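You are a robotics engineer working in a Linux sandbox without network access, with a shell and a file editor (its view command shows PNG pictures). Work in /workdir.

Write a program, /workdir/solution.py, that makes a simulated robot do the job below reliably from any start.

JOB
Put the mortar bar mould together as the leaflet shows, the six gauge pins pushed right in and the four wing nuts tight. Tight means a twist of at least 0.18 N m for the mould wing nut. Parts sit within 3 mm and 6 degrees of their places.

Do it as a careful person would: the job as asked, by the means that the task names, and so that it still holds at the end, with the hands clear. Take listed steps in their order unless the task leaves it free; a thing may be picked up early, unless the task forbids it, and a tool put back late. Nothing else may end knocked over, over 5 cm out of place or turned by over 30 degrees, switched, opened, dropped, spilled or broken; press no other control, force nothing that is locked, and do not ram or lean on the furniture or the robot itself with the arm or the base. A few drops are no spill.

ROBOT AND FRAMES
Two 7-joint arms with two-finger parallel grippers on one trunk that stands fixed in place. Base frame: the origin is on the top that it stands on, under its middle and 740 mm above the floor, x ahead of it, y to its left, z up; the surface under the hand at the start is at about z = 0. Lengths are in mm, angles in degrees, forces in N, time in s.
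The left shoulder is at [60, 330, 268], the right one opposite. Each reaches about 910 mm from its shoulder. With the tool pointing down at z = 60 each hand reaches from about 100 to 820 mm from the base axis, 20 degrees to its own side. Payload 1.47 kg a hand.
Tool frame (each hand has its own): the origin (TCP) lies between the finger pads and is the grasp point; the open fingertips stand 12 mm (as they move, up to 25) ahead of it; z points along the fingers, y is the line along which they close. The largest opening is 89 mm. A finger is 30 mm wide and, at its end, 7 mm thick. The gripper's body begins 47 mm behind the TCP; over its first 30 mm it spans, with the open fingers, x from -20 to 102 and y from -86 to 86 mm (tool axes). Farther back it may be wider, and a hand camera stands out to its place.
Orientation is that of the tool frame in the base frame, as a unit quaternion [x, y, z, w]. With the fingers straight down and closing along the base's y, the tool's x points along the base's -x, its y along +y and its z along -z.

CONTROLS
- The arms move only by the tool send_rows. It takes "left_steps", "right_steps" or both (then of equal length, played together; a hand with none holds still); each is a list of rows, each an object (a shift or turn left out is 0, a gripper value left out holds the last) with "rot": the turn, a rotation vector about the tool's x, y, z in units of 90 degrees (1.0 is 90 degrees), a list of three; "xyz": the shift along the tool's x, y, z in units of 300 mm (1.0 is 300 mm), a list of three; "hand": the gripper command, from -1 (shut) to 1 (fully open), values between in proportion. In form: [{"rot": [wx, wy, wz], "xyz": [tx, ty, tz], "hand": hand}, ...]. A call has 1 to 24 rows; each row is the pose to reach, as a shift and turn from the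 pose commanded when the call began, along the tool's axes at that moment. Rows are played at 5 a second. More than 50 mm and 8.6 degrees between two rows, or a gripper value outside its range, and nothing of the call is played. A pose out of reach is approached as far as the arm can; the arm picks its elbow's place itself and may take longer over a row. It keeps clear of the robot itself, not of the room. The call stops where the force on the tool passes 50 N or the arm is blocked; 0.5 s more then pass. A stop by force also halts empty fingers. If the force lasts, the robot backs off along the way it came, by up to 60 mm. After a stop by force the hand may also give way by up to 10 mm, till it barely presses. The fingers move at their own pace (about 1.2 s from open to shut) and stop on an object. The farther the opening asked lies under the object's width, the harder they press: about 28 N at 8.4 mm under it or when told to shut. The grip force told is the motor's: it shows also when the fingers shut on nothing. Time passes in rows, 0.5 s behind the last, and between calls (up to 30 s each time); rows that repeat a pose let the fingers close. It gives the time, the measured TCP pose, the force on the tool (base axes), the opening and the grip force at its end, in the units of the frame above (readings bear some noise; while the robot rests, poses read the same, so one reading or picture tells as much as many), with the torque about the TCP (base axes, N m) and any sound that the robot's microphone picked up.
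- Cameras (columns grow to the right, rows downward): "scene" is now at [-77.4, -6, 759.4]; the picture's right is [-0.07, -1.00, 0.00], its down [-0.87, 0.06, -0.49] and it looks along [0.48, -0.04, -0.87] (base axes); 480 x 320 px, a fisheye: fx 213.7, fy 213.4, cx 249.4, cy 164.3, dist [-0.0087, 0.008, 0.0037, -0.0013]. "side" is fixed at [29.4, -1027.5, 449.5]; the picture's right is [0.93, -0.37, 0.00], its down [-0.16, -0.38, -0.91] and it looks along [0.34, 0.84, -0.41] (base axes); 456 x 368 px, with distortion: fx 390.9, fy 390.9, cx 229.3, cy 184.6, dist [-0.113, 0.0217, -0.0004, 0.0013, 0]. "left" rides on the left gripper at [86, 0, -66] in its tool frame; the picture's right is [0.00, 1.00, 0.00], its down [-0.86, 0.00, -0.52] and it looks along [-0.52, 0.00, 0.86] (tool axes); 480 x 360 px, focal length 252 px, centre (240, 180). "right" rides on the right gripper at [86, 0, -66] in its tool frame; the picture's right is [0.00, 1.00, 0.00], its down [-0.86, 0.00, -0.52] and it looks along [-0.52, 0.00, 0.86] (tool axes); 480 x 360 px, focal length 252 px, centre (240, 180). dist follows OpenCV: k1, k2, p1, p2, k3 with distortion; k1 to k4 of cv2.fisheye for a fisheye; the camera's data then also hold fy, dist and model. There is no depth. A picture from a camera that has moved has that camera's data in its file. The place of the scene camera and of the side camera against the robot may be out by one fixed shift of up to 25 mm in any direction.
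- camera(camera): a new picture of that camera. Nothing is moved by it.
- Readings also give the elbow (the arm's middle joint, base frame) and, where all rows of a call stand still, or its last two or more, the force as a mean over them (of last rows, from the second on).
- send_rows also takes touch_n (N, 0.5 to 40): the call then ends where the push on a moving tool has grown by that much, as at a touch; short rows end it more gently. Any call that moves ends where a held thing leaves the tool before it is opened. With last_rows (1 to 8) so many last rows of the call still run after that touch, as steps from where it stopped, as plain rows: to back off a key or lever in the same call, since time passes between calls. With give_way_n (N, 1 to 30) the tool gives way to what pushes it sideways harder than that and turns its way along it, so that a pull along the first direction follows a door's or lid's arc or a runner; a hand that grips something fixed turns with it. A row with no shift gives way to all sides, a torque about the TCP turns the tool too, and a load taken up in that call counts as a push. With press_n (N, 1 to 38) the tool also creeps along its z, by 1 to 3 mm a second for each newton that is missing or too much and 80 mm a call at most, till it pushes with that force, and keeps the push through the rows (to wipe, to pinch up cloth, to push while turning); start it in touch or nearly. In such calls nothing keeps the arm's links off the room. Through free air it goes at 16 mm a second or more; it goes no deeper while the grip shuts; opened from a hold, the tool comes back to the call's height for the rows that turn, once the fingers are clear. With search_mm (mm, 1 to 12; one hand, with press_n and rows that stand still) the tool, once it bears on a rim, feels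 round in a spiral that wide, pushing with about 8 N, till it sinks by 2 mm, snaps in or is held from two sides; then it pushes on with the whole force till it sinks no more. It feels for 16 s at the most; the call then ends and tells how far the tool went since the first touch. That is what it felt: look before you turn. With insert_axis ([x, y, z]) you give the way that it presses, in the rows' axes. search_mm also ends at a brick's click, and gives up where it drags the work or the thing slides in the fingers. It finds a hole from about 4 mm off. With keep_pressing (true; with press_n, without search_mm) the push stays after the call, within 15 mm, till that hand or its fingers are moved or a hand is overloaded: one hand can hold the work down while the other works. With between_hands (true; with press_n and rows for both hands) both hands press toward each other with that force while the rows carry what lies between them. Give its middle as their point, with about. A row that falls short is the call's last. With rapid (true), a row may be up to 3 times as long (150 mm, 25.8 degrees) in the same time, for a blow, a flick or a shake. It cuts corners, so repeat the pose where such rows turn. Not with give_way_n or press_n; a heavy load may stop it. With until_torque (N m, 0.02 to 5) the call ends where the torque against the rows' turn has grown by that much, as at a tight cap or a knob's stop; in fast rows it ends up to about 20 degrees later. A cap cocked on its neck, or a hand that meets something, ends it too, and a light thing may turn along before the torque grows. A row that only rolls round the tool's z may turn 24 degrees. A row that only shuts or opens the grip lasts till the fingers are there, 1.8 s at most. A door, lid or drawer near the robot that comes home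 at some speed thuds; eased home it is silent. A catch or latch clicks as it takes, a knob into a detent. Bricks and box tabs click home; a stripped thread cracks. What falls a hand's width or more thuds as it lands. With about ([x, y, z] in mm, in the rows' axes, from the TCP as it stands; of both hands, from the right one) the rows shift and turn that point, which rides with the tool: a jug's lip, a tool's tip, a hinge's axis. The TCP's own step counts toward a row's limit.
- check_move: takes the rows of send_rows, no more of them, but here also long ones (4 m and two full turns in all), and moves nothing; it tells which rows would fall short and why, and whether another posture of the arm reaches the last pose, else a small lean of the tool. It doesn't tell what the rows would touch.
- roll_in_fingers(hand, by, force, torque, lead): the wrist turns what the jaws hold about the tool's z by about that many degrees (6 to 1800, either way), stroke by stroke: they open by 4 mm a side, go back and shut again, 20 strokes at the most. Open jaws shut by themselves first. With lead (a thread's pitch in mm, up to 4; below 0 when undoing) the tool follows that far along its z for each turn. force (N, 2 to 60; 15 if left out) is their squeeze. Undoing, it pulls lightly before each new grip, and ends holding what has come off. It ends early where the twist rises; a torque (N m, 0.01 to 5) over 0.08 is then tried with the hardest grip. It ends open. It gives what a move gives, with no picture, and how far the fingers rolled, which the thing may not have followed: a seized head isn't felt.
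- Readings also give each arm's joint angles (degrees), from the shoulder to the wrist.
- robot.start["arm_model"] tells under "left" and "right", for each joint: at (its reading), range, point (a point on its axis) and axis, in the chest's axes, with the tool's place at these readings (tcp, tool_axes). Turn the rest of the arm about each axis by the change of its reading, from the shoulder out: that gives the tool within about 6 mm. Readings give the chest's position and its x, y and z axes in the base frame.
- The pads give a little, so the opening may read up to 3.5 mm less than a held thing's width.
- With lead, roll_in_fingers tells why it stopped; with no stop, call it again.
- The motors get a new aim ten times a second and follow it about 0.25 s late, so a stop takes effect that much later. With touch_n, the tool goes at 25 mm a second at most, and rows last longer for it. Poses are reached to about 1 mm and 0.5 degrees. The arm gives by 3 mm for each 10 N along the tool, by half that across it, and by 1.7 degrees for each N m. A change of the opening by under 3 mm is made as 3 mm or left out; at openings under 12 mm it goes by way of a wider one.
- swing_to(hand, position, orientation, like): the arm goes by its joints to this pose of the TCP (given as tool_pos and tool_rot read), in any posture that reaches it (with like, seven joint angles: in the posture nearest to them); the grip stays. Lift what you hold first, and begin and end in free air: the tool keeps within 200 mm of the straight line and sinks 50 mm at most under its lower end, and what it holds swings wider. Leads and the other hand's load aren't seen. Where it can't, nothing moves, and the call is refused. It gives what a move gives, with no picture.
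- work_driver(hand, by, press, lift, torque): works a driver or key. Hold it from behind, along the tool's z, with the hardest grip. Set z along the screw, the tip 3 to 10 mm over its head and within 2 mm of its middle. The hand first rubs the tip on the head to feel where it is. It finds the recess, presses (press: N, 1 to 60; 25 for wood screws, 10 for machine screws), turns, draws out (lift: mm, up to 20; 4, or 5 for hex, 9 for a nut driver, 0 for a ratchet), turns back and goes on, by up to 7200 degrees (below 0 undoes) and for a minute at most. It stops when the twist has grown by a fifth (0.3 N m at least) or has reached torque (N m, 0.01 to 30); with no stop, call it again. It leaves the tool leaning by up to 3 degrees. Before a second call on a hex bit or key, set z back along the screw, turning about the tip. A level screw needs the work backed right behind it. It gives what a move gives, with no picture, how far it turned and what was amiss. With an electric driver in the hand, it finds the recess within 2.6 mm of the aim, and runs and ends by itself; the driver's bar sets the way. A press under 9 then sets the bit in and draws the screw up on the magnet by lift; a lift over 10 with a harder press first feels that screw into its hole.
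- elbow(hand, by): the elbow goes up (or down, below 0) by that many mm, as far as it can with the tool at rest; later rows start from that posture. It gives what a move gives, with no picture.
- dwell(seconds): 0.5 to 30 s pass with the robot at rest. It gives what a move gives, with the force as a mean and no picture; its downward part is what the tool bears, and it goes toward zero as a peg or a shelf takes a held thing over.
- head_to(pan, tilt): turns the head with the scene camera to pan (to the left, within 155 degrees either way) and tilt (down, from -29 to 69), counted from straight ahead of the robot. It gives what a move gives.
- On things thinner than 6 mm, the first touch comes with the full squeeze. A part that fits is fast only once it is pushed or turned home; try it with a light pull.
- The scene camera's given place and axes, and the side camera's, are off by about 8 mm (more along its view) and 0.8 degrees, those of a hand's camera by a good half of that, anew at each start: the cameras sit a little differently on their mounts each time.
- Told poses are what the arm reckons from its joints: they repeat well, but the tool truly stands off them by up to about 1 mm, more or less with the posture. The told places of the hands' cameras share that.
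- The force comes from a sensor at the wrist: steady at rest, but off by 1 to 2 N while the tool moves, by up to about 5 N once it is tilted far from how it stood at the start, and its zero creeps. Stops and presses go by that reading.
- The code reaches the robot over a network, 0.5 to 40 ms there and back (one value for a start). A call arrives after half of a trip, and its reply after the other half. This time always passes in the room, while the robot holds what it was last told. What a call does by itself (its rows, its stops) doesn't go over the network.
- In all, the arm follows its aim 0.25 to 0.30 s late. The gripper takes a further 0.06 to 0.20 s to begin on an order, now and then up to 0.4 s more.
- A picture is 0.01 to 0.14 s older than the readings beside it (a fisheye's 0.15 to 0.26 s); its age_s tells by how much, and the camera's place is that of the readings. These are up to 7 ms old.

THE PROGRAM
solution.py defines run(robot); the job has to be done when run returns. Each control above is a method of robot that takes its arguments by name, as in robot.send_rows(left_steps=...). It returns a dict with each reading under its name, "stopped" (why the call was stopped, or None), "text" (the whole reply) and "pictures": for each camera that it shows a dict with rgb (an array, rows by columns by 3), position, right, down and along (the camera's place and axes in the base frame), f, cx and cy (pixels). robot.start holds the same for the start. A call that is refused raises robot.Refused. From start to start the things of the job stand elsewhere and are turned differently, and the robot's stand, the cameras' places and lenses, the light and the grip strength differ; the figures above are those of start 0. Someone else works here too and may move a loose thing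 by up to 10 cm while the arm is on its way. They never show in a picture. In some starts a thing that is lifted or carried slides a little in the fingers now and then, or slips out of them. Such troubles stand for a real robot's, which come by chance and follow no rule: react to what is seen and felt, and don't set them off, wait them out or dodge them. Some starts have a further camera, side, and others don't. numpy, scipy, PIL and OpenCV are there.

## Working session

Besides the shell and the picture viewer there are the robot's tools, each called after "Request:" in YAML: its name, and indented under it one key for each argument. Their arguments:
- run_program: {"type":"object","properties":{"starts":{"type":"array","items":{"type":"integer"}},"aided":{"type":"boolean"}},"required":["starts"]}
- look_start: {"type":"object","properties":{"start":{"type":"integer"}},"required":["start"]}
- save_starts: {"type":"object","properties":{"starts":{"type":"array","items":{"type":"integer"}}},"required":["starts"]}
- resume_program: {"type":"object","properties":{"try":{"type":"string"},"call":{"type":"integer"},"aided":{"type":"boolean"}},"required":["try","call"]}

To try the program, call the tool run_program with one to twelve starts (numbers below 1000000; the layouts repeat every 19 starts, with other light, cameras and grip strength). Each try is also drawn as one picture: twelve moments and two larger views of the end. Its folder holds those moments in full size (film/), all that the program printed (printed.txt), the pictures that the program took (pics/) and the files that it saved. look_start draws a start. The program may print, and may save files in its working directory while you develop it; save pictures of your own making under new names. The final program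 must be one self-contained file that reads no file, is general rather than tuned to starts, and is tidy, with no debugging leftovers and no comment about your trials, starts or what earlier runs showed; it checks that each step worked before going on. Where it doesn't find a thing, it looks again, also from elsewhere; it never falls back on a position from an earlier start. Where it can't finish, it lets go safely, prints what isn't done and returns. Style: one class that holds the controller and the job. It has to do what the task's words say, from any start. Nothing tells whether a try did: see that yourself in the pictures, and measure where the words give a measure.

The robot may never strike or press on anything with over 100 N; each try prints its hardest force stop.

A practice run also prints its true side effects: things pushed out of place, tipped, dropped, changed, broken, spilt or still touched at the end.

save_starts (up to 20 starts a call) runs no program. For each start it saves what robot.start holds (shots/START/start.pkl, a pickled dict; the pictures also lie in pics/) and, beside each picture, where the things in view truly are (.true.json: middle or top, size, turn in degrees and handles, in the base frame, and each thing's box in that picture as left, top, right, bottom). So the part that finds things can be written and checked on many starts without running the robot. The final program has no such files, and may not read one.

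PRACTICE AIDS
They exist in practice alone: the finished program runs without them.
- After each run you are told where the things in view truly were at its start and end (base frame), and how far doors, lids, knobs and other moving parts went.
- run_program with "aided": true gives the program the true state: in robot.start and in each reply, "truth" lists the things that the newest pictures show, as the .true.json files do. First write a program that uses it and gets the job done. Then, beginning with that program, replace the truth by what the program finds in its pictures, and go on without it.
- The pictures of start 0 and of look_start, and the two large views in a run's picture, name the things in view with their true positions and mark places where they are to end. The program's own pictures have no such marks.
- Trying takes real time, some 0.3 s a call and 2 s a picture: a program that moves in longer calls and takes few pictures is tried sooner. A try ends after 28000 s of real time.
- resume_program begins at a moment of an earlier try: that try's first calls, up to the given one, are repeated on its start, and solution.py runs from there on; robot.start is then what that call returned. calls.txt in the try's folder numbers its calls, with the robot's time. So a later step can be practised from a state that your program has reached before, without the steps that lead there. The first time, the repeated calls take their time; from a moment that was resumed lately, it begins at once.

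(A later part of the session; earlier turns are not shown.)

View /workdir/pics/s.png

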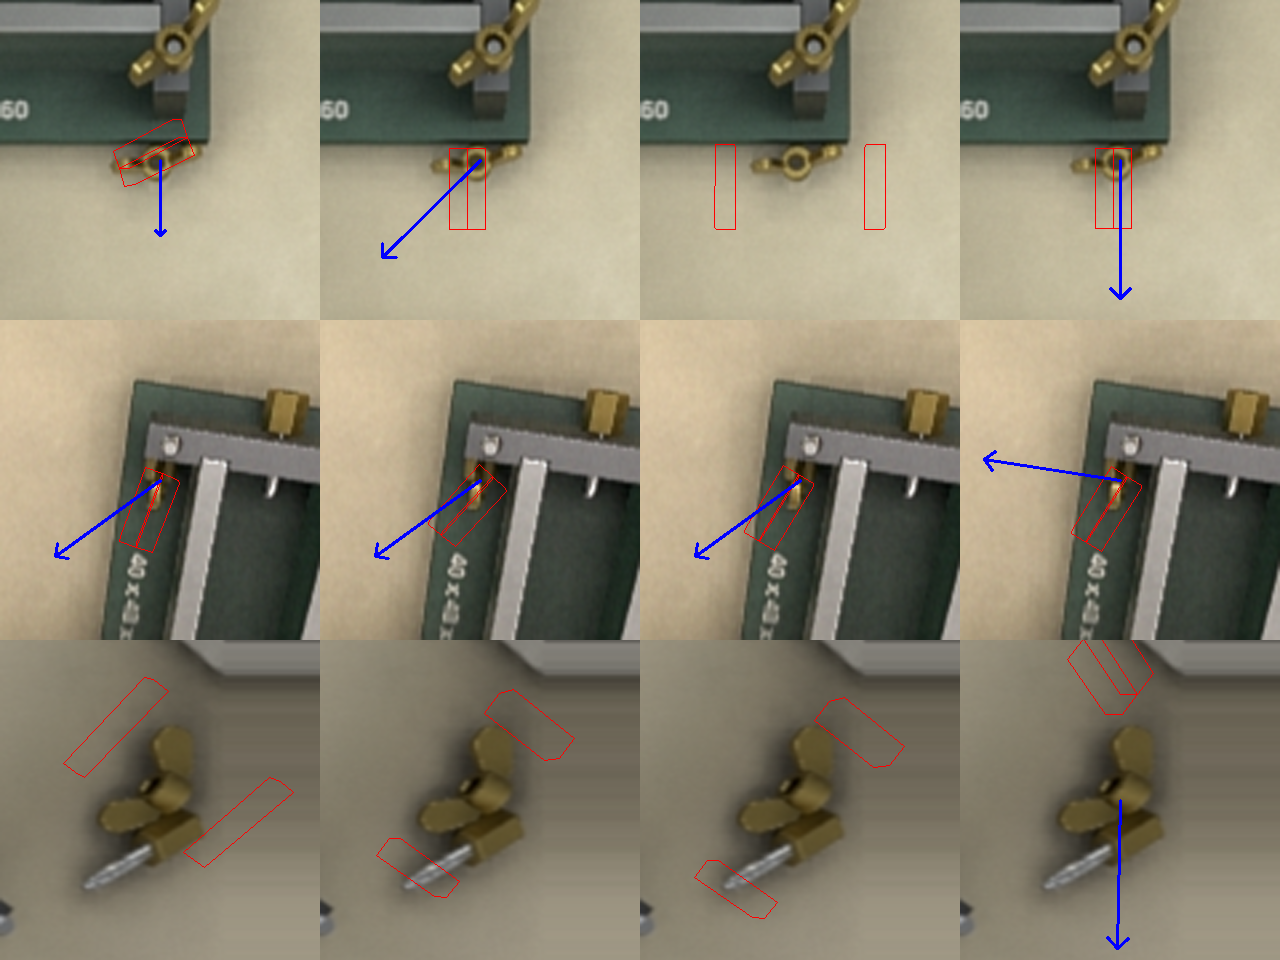

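```bash
cd /workdir/dev; ls; wc -l *.py | tail -50; cat mk.sh; cat rdrop.py; cat rf.py
```

```text
a_geom.py
b_shape.py
c_fit.py
crop.py
ctx.sh
d_arm.py
dbg.py
e1.py
e2.py
e3.py
e4.py
e5.py
e6.py
e7.py
e_parts.py
ed.py
f_find.py
g_holds.py
h_main.py
i_plan.py
i_see.py
i_work.py
i_xfit.py
i_yjob.py
leaf.npy
leaflets.pkl
lib0.py
lib1.py
m1.py
m10.py
m2.py
m3.py
m4.py
m5.py
m6.py
m7.py
m8.py
m9.py
mk.py
mk.sh
o1.txt
o2.txt
r1.py
r2.py
r3.py
r4.py
r5.py
r6.py
r7.py
r8.py
r9.py
rdrop.py
res.sh
rf.py
rnut.py
s1.py
sheet.py
sm.sh
t1.py
t10.py
t11.py
t12.py
t13.py
t14.py
t15.py
t16.py
t17.py
t18.py
t19.py
t2.py
t20.py
t21.py
t22.py
t23.py
t24.py
t25.py
t26.py
t27.py
t28.py
t29.py
t3.py
t30.py
t31.py
t32.py
t4.py
t4lib.py
t5.py
t6.py
t7.py
t8.py
t9.py
tr.sh
v.py
w.py
w2.py
x.py
z_dev.py
    25 r4.py
    24 r5.py
     9 r6.py
    17 r7.py
    15 r8.py
    29 r9.py
    32 rdrop.py
     2 rf.py
     7 rnut.py
     9 s1.py
    17 sheet.py
    14 t1.py
    14 t10.py
    10 t11.py
    15 t12.py
    13 t13.py
    25 t14.py
    17 t15.py
    14 t16.py
    10 t17.py
    17 t18.py
    14 t19.py
    16 t2.py
    15 t20.py
    20 t21.py
    12 t22.py
    14 t23.py
    17 t24.py
    17 t25.py
    12 t26.py
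    12 t27.py
    19 t28.py
     7 t29.py
    10 t3.py
     7 t30.py
    17 t31.py
    22 t32.py
    43 t4.py
    14 t4lib.py
    19 t5.py
     9 t6.py
     6 t7.py
    12 t8.py
    12 t9.py
    19 v.py
    12 w.py
    12 w2.py
    11 x.py
    88 z_dev.py
  4271 total
#!/bin/bash
cd /workdir/dev; python3 mk.py $1
def run(robot):
    spy=Spy(robot); j=Dev(spy); spy.job=j
    R=np.random.default_rng(int(abs(robot.start['left_tool_pos'][0]*1000+robot.start['right_tool_pos'][1]*77)))
    j.survey(); j.roomy=set(COUNT)
    def drop(kind):
        pick=j.plan(kind)
        if pick is None or pick.slide is not None: return
        j.pick_up(pick); load=j.load; mode=R.choice(['lift','near','above','line','over'],p=[.15,.2,.25,.2,.2])
        if mode!='lift':
            seats,costs,joints=j.puts(j.hand,kind,[load]); k=costs[0].argmin()
            if np.isfinite(costs[0,k]):
                i,spin=seats[k]; ap=approach(kind,j.seat(kind,i)@turn(z=spin),load.grip); j.travel(joints[0,k],ap[0])
                if mode=='line': j.move(shift(*R.normal(0,2,2),2)@ap[1])
                if mode=='over': j.move(shift(*R.normal(0,35,2),10)@ap[0]@turn(z=R.normal(0,20)))
                if mode=='near': j.move(shift(*R.normal(0,70,2),25)@ap[0]@turn(z=R.normal(0,25)))
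        j.loads[j.hand]=None
        way=np.append(R.normal(0,9,2),0)*(mode in('lift','near','over')); tilt=R.normal(0,2,3)*(mode in('lift','near','over'))
        j.play([shift(*way*k)@j.aim@turn(*tilt*k) for k in(1,2,3,4)],40)
        spot=j.tool()[:3,3]*(1,1,0)+(0,0,20); j.say('DROP',kind,mode,spot.round()); j.recover(); views=[]
        for _ in range(3):
            eyes=[v.camera[:3,3] for v in views]
            views.append(j.look_at(spot,(280,340),(22,36,50),lambda pose:sum(4*max(0,1-np.linalg.norm((pose@CAMERA_MOUNT)[:3,3]-e)/220) for e in eyes)))
        j.say('VIEWS',kind,spy.n-2,*spot.round())
    plan=[('plate',1),('plate',1),('wall',1),('wall',1)] if R.uniform()<.4 else [('plate',0),('plate',0),('wall',0),('wall',1),('wall',1),('wall',1)]
    for kind,d in plan:
        try:
            if d: drop(kind)
            else: j.persist(j.fit_next,kind,tries=4)
        except Exception as e:
            j.note(e)
            try: j.withdraw()
            except Exception: pass
def run(robot):
    spy=Spy(robot); j=Dev(spy); spy.job=j; j.work(); j.say('end')
```

```bash
cd /workdir/dev; cat i_yjob.py i_xfit.py
```

```text
    # ------------------------------------------------------------ the job

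    def recover(self):
        """After a mishap, get the hand straight up into free air."""
        for _ in range(3):
            spheres = self.bulk(self.reading('width'), self.load)
            rise = TRAVEL_FLOOR + 15 - (carry(self.tool(), spheres[:, :3])[:, 2] - spheres[:, 3]).min()
            if self.load is None and rise > 0:
                self.jaws(min(self.reading('width') + 12, WIDE))
            if rise <= 0 or not self.glide(shift(z=rise + 1) @ self.aim, step=5, touch_n=20):
                return
            if self.load:
                self.lose(self.tool())
                self.let_go()

    def persist(self, step, *arguments, tries=4):
        """Repeat a step till it tells that it is done, getting clear and looking again after each mishap."""
        upset = False
        for _ in range(tries):
            try:
                if upset:
                    self.recover()
                if self.base_lost:
                    self.find_mould()
                upset = False
                if step(*arguments) is not False:
                    return
            except (RuntimeError, ValueError, LookupError, cv2.error, self.robot.Refused) as mishap:
                self.note(mishap)
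                upset = True
        raise RuntimeError(f'{step.__name__} did not succeed')

    @staticmethod
    def note(mishap):
        print('Trying again:', mishap)

    def ready_hand(self, hand):
        self.use(hand)
        self.calibrate()

    def hunt(self, kind):
        """Look all over for a part; a small one may also lie so close to another that the two look like one."""
        self.loose, self.hunts = [part for part in self.loose if part.kind != kind], self.hunts + 1
        if self.hunts > 12:
            raise RuntimeError(f'a {kind} is nowhere to be seen')
        self.search(lambda: any(part.kind == kind for part in self.loose))
        self.spills = self.spills or [self.base[:3, 3]]
        small = [part for part in self.loose if part.kind not in HALF]
        if small and kind == 'pin' and all(part.kind != kind for part in small):
            self.retrieve(min(small, key=lambda part: np.linalg.norm(part.spot - self.spills[0])))

    def fit_next(self, kind):
        """One go at bringing another part of a kind to its seat."""
        if self.load is None:
            if self.leads:
                self.search(lambda: all(self.missing(other) <= 0 for other in COUNT), limit=4)
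            pick = self.plan(kind)
            awkward = [part for part in self.loose if part.kind == kind and kind not in HALF]
            if pick is None and awkward:
                self.retrieve(awkward[self.dice.integers(len(awkward))])
                return False
            if pick is None:
                self.hunt(kind)
                return False
            if pick.slide is not None:
                self.drag(pick)
                return False
            self.pick_up(pick)
        return self.deliver()

    def press_home(self, i):
        holds = [option for option in HOLDS['pin'] if option.final]
        chains = [[approach('pin', self.seat('pin', i), option.grip)] for option in holds]
        rated = {hand: self.rate_holds(hand, holds, chains, self.mould(('pin', i)) + self.clutter()) for hand in HANDS}
        hand = min(HANDS, key=lambda hand: rated[hand][0].min())
        k = rated[hand][0].argmin()
        if not np.isfinite(rated[hand][0][k, 0]):
            raise RuntimeError('no room to push the pin')
        self.use(hand)
        self.jaws(0)
        self.travel(rated[hand][1][k, 0], chains[k][0][0])
        self.sight_mould(self.look())
        for pose in approach('pin', self.seat('pin', i), holds[k].grip)[1:3]:
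            self.move(pose, step=10, touch_n=8)
        self.push_pin(self.seat('pin', i), holds[k].grip)

    def inspect_pins(self, side):
        """Look at the pins of one end plate, from more places if one seems amiss, and push in one that stands out."""
        plate, outs = self.base @ PLACES['plate'][side], {i: [] for i in range(3 * side, 3 * side + 3)}
        for aside in (0, -55, 55):
            view = self.look_at(carry(plate, (aside, -6, 20)), (200, 250), (12, 28), lambda pose: abs(
                carry(inv(plate), (pose @ CAMERA_MOUNT)[:3, 3])[1] + 30) / 20 + 2 * abs(pose[:3, 0] @ plate[:3, 0]))
            self.sight_mould(view)
            outs = {i: seen + [self.sight_pin(view, i)] for i, seen in outs.items()}
            outs = {i: seen for i, seen in outs.items() if sum(out < 1.5 for out in seen) <= sum(np.isfinite(seen)) / 2}
            if not outs:
                self.inspected.add(side)
                return True
        i = min(outs)
        if not np.isfinite(outs[i]).any():
            self.strike_off('pin', i)
        self.press_home(i)
        return False

    def next_step(self):
        """The first thing on the leaflet that is still to do."""
        for kind in COUNT:
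            if self.load and self.load.kind != kind and len(self.fitted[kind]) < COUNT[kind]:
                return self.set_aside,
            if kind not in self.roomy:
                return self.make_room, kind
            if len(self.fitted[kind]) < COUNT[kind]:
                return self.fit_next, kind
            if kind == 'pin' and len(self.inspected) < 2:
                return self.inspect_pins, min({0, 1} - self.inspected)
        slack = [i for i in (0, 3, 1, 2) if i not in self.tight]
        return (self.tighten, slack[0]) if slack else None

    def advance(self):
        step, *arguments = self.next_step()
        return step(*arguments)

    def withdraw(self):
        """Set down what is still held, and raise the hand."""
        for step in (self.recover, self.set_aside, self.park):
            try:
                if self.load or step != self.set_aside:
                    self.persist(step, tries=3)
            except RuntimeError as mishap:
                print(mishap)

    def survey(self):
        self.persist(self.get_bearings)
        for hand in HANDS[::-1]:
            self.persist(self.ready_hand, hand)
        self.persist(self.read_leaflet)
        self.persist(self.search, lambda: all(self.missing(kind) <= 0 for kind in COUNT))

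    def work(self):
        try:
            self.survey()
            for _ in range(60):
                if self.next_step() is None:
                    break
                self.persist(self.advance, tries=40)
        except RuntimeError as mishap:
            print('Giving up:', mishap)
        self.withdraw()
        undone = [f'{COUNT[kind] - len(places)} x {kind} not fitted' for kind, places in self.fitted.items()
                  if len(places) < COUNT[kind]]
        undone += ['pins not checked'] * (len(self.inspected) < 2)
        undone += [f'{4 - len(self.tight)} x nut not tight'] * (len(self.tight) < 4)
        print('Not done: ' + ', '.join(undone) if undone else 'The mould is assembled and its nuts are tight.')

    # ------------------------------------------------------------ fitting the parts

    def place_of_load(self, seat):
        return inv(seat) @ self.tool() @ self.load.grip

    def line_up(self, pose, back):
        """Bring the load to a pose by way of a point just before it, where the arm's sag is taken out."""
        goal = pose @ inv(self.load.grip)
        self.move(shift(*back) @ goal, step=12)
        self.aims[self.hand] = self.tool()
        self.move(goal, step=5, rest=2)

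    def wiggle(self, way, depth, radius, **options):
        """Go depth along the z of a frame while weaving across it, so that a part slips off any rim."""
        rows = np.arange(1, 25)
        weave = radius * np.sin(2 * np.pi * rows[:, None] / (8, 6, 12)) * (1, 1, 0.35)
        return self.play([way @ flat(*sway, depth * row / 24) @ inv(way) @ self.aim
                          for row, sway in zip(rows, weave)], **options)

    def wrench(self):
        return np.concatenate([self.reading('ft_force'), self.reading('wrist_torque')])

    def ease(self, free):
        """Shift and turn away from what pushes the load sideways; free is the wrench with nothing touched."""
        x, y, _, _, _, twist = self.wrench() - free
        spot = self.aim[:3, 3]
        step = np.clip((0.25 * x, 0.25 * y, 3 * twist), (-1, -1, -0.5), (1, 1, 0.5))
        self.move(shift(*spot) @ flat(*step) @ shift(*-spot) @ self.aim)

    def deliver(self):
        """Bring the load to the handiest free seat, or else to a spot from where it can go there."""
        load = self.load
        seats, costs, joints = self.puts(self.hand, load.kind, [load])
        if not np.isfinite(costs.min()) and gap(load.grip, load.meant.grip) < 4:
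            seats, costs, joints = self.puts(self.hand, load.kind, [load.meant])
        costs = costs[0] + self.effort(self.hand, joints[0])
        load.tries += 1
        if load.astray or load.stance == 'lying nut' or load.tries > 3 or not np.isfinite(costs.min()):
            self.set_aside()
            return False
        i, spin = seats[costs.argmin()]
        above = approach(load.kind, self.seat(load.kind, i) @ turn(z=spin), load.grip)[0]
        self.travel(joints[0, costs.argmin()], above)
        view = self.look()
        self.sight_load(view)
        self.sight_mould(view)
        if load.astray:
            raise RuntimeError(f'the {load.kind} has slid in the fingers')
        put_in = {'pin': self.insert_pin, 'nut': self.start_nut}.get(load.kind, self.lower_bar)
        try:
            put_in(self.seat(load.kind, i) @ turn(z=spin))
        finally:
            # Even a part that slips on its way in mostly lands in its seat; the next look there tells.
            if self.load is None:
                self.fitted[load.kind].add(i)
        return True

    def level_bar(self, seat):
        """If the bar has swivelled in the fingers, raise its low end; tells the height of the other above the seat."""
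        aim, load, grip = self.aim, self.load, self.load.grip
        self.sight_load(self.look())
        self.aims[self.hand] = aim
        if abs(self.place_of_load(seat)[0, 3]) > 4.5:
            load.grip = grip
        place = self.place_of_load(seat)
        tilt = rotvec(place)[1]
        end = carry(place, (-np.sign(tilt) * HALF[load.kind][0] * 0.92, 0, 0))
        if abs(tilt) > 1:
            self.move(seat @ shift(*end) @ turn(y=-tilt) @ shift(*-end) @ inv(seat) @ self.aim, step=1.2)
        return end[2]

    def sink_bar(self, seat, free, entry):
        """Work a bar down stage by stage; tells whether it came to rest on the base."""
        low_stops = 0
        for _ in range(14):
            height = self.place_of_load(seat)[2, 3]
            stopped = self.wiggle(seat @ DOWN, min(height + 4, 4 if height > entry - 6 else 11), 1.1, touch_n=9)
            height = self.level_bar(seat)
            low_stops += bool(stopped and height < 5)
            if stopped and height < 2 or low_stops == 2:
                return True
            if height > entry - 2.5:
                return False
            if stopped:
                self.move(shift(z=2.5) @ self.aim, step=1, rest=2)
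            self.ease(free)
        return False

    def lower_bar(self, seat):
        load = self.load
        entry = STUD_TOP - BASE_TOP if load.kind == 'plate' else BAR_HEIGHT
        self.line_up(shift(z=entry + 1.5) @ seat, 5 * UP)
        free = self.wrench()
        self.wiggle(seat @ DOWN, 4.5, 1.3 + 0.3 * load.tries)
        if not self.sink_bar(seat, free, entry):
            for _ in range(int((entry + 14 - self.place_of_load(seat)[2, 3]) / 11)):
                self.wiggle(seat @ DOWN, -11, 0.8)
            raise RuntimeError(f'the {load.kind} did not go in')
        if load.kind == 'plate':
            self.move(shift(*-seat[:3, 1] * (1.8 + self.place_of_load(seat)[1, 3])) @ self.aim, step=1, rest=1)
        self.let_go()
        self.move(HOVER @ self.aim, step=20)

    def feel_in(self, way, start, depth):
        """From start, work a small load by depth along the z of way into its seat; tells whether it went in."""
        for x, y in ((0, 0), (1.2, 0), (-1.2, 0), (0, 1.2), (0, -1.2)):
            self.line_up(way @ shift(x, y) @ inv(way) @ start, -4 * way[:3, 2])
            self.wiggle(way, 4.5, 1.5, touch_n=8)
            for attempt in range(5):
                gone = (self.tool() @ self.load.grip - start)[:3, 3] @ way[:3, 2]
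                if gone > depth - (1.5 if attempt < 2 else 3.5):
                    return True
                if attempt == 4 or (attempt and gone < 4.5):
                    break
                self.wiggle(way, depth + 1 - gone, 0.8, touch_n=6)
            self.wiggle(way, -gone - 2, 0.5)
        return False

    def insert_pin(self, seat):
        self.move(approach('pin', seat, self.load.grip)[1], step=15)
        if not self.feel_in(seat @ turn(y=90), seat @ shift(x=-25.5), 24.5):
            self.load.astray = True
            raise RuntimeError('the pin did not go in')
        grip = self.load.grip
        self.let_go()
        self.push_pin(seat, grip)

    def push_pin(self, seat, grip):
        """Push a pin home with the edge of the shut fingers, turned as they would be to hold it at grip."""
        edge = carry(inv(grip), [(x, 0, fingertip(0) - z) for x in (-15.1, 15.1) for z in range(25)])
        home = seat @ shift(x=-16 - edge[np.abs(edge[:, 2]) < 6.5, 0].max()) @ inv(grip)
        self.move(shift(*-10 * seat[:3, 0]) @ home, step=10)
        self.jaws(0)
        self.glide(shift(*4 * seat[:3, 0]) @ home, step=1, touch_n=7)
        if (home - self.tool())[:3, 3] @ seat[:3, 0] > 2:
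            self.wiggle(seat @ turn(y=90), 12, 0.8, touch_n=10)
        self.move(shift(*-10 * seat[:3, 0]) @ home, step=10)
        self.move(shift(z=80) @ self.aim)

    def start_nut(self, seat):
        place = inv(self.base) @ seat
        self.move(shift(z=36) @ seat @ inv(self.load.grip), step=15, rest=1)
        self.sight_mould(self.look(), needed=False)
        seat = self.base @ place
        if not self.feel_in(seat @ DOWN, shift(z=STUD_TOP - MOULD_TOP + 1.5) @ seat, 8.5):
            self.load.astray = True
            raise RuntimeError('the nut did not go onto its stud')
        self.let_go()
        self.move(HOVER @ self.aim, step=20)

    # ------------------------------------------------------------ tightening

    def roll(self, start, was, to, step=22.0, **options):
        """Turn the tool about its axis, between angles counted from start; tells the angle that it got to."""
        count = int(abs(to - was) / step) + 1
        sink = np.linspace(0, max(to - was, 0) / 150, count + 1)
        stopped = self.play([start @ turn(z=angle) @ shift(z=depth)
                             for angle, depth in zip(np.linspace(was, to, count + 1), sink)][step < 8:], **options)
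        if stopped and 'torque' not in stopped:
            raise RuntimeError(f'the turn was cut short: {stopped}')
        return (heading(inv(start) @ self.tool()) + 60) % 360 - 60 if stopped else to

    def twist(self):
        return self.reading('wrist_torque')[2]

    def screw_down(self, start, angle):
        """Half turns with the hub between the pads till the nut bears, then small steps till it is tight."""
        bearing, unloaded = False, []
        for _ in range(22):
            unloaded.append(self.twist())
            if abs(self.jaws(0) - 12) > 2.5:
                raise RuntimeError('the nut was not caught')
            if not bearing and angle < 180:
                angle = self.roll(start, angle, 180, until_torque=0.15)
                bearing = angle != 180
            for _ in range(int(min(205 - angle, 70) / 5) if bearing else 0):
                angle = self.roll(start, angle, angle + 5, step=1.3)
                if self.twist() - np.mean(unloaded) > TIGHT:
                    self.jaws(NUT_CLEAR)
                    return
            bearing = self.twist() - np.mean(unloaded) > 0.12
            self.jaws(NUT_CLEAR)
            if angle > 160:
                angle = self.roll(start, angle, angle - 180)
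        raise RuntimeError('the nut does not get tight')

    def feel_wings(self):
        """How high the nut that was just turned stands, by a touch on its wings."""
        above = shift(z=30) @ self.aim
        self.move(above, step=10)
        self.jaws(0)
        self.glide(shift(z=-19) @ above, step=1.5, touch_n=3)
        height = self.tool()[2, 3] - fingertip(0)
        self.move(shift(z=50) @ above)
        return height

    def tighten(self, i):
        plan = self.plan_turning(i)
        if not np.isfinite(plan.cost):
            raise RuntimeError('no room to turn the nut')
        self.use(plan.hand)
        self.jaws(NUT_CLEAR)
        self.travel(plan.joints, HOVER @ self.seat('nut', i) @ turn(z=plan.yaw) @ TURNING)
        for angle in (0, 90, 180):
            if angle:
                self.roll(self.aim, 0, 90)
            view = self.look()
            self.sight_mould(view)
            nut = self.sight_nut(view, i)
            if nut is not None:
                break
        else:
            self.strike_off('nut', i)
        start = self.seat('nut', i) @ turn(z=plan.yaw) @ TURNING
        angle = self.roll(HOVER @ start, angle, (heading(start) - heading(nut) + 15) % 180 - 15)
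        self.move(shift(z=25) @ start @ turn(z=angle), step=25)
        self.move(start @ turn(z=angle), step=5, touch_n=6)
        self.screw_down(start, angle)
        if abs(self.feel_wings() - MOULD_TOP - BOXES['nut'][5]) > 3:
            raise RuntimeError('the nut is not down on the plate')
        self.tight.add(i)
        if len(self.tight) == COUNT['nut']:
            self.inspected.clear()
        return True
```

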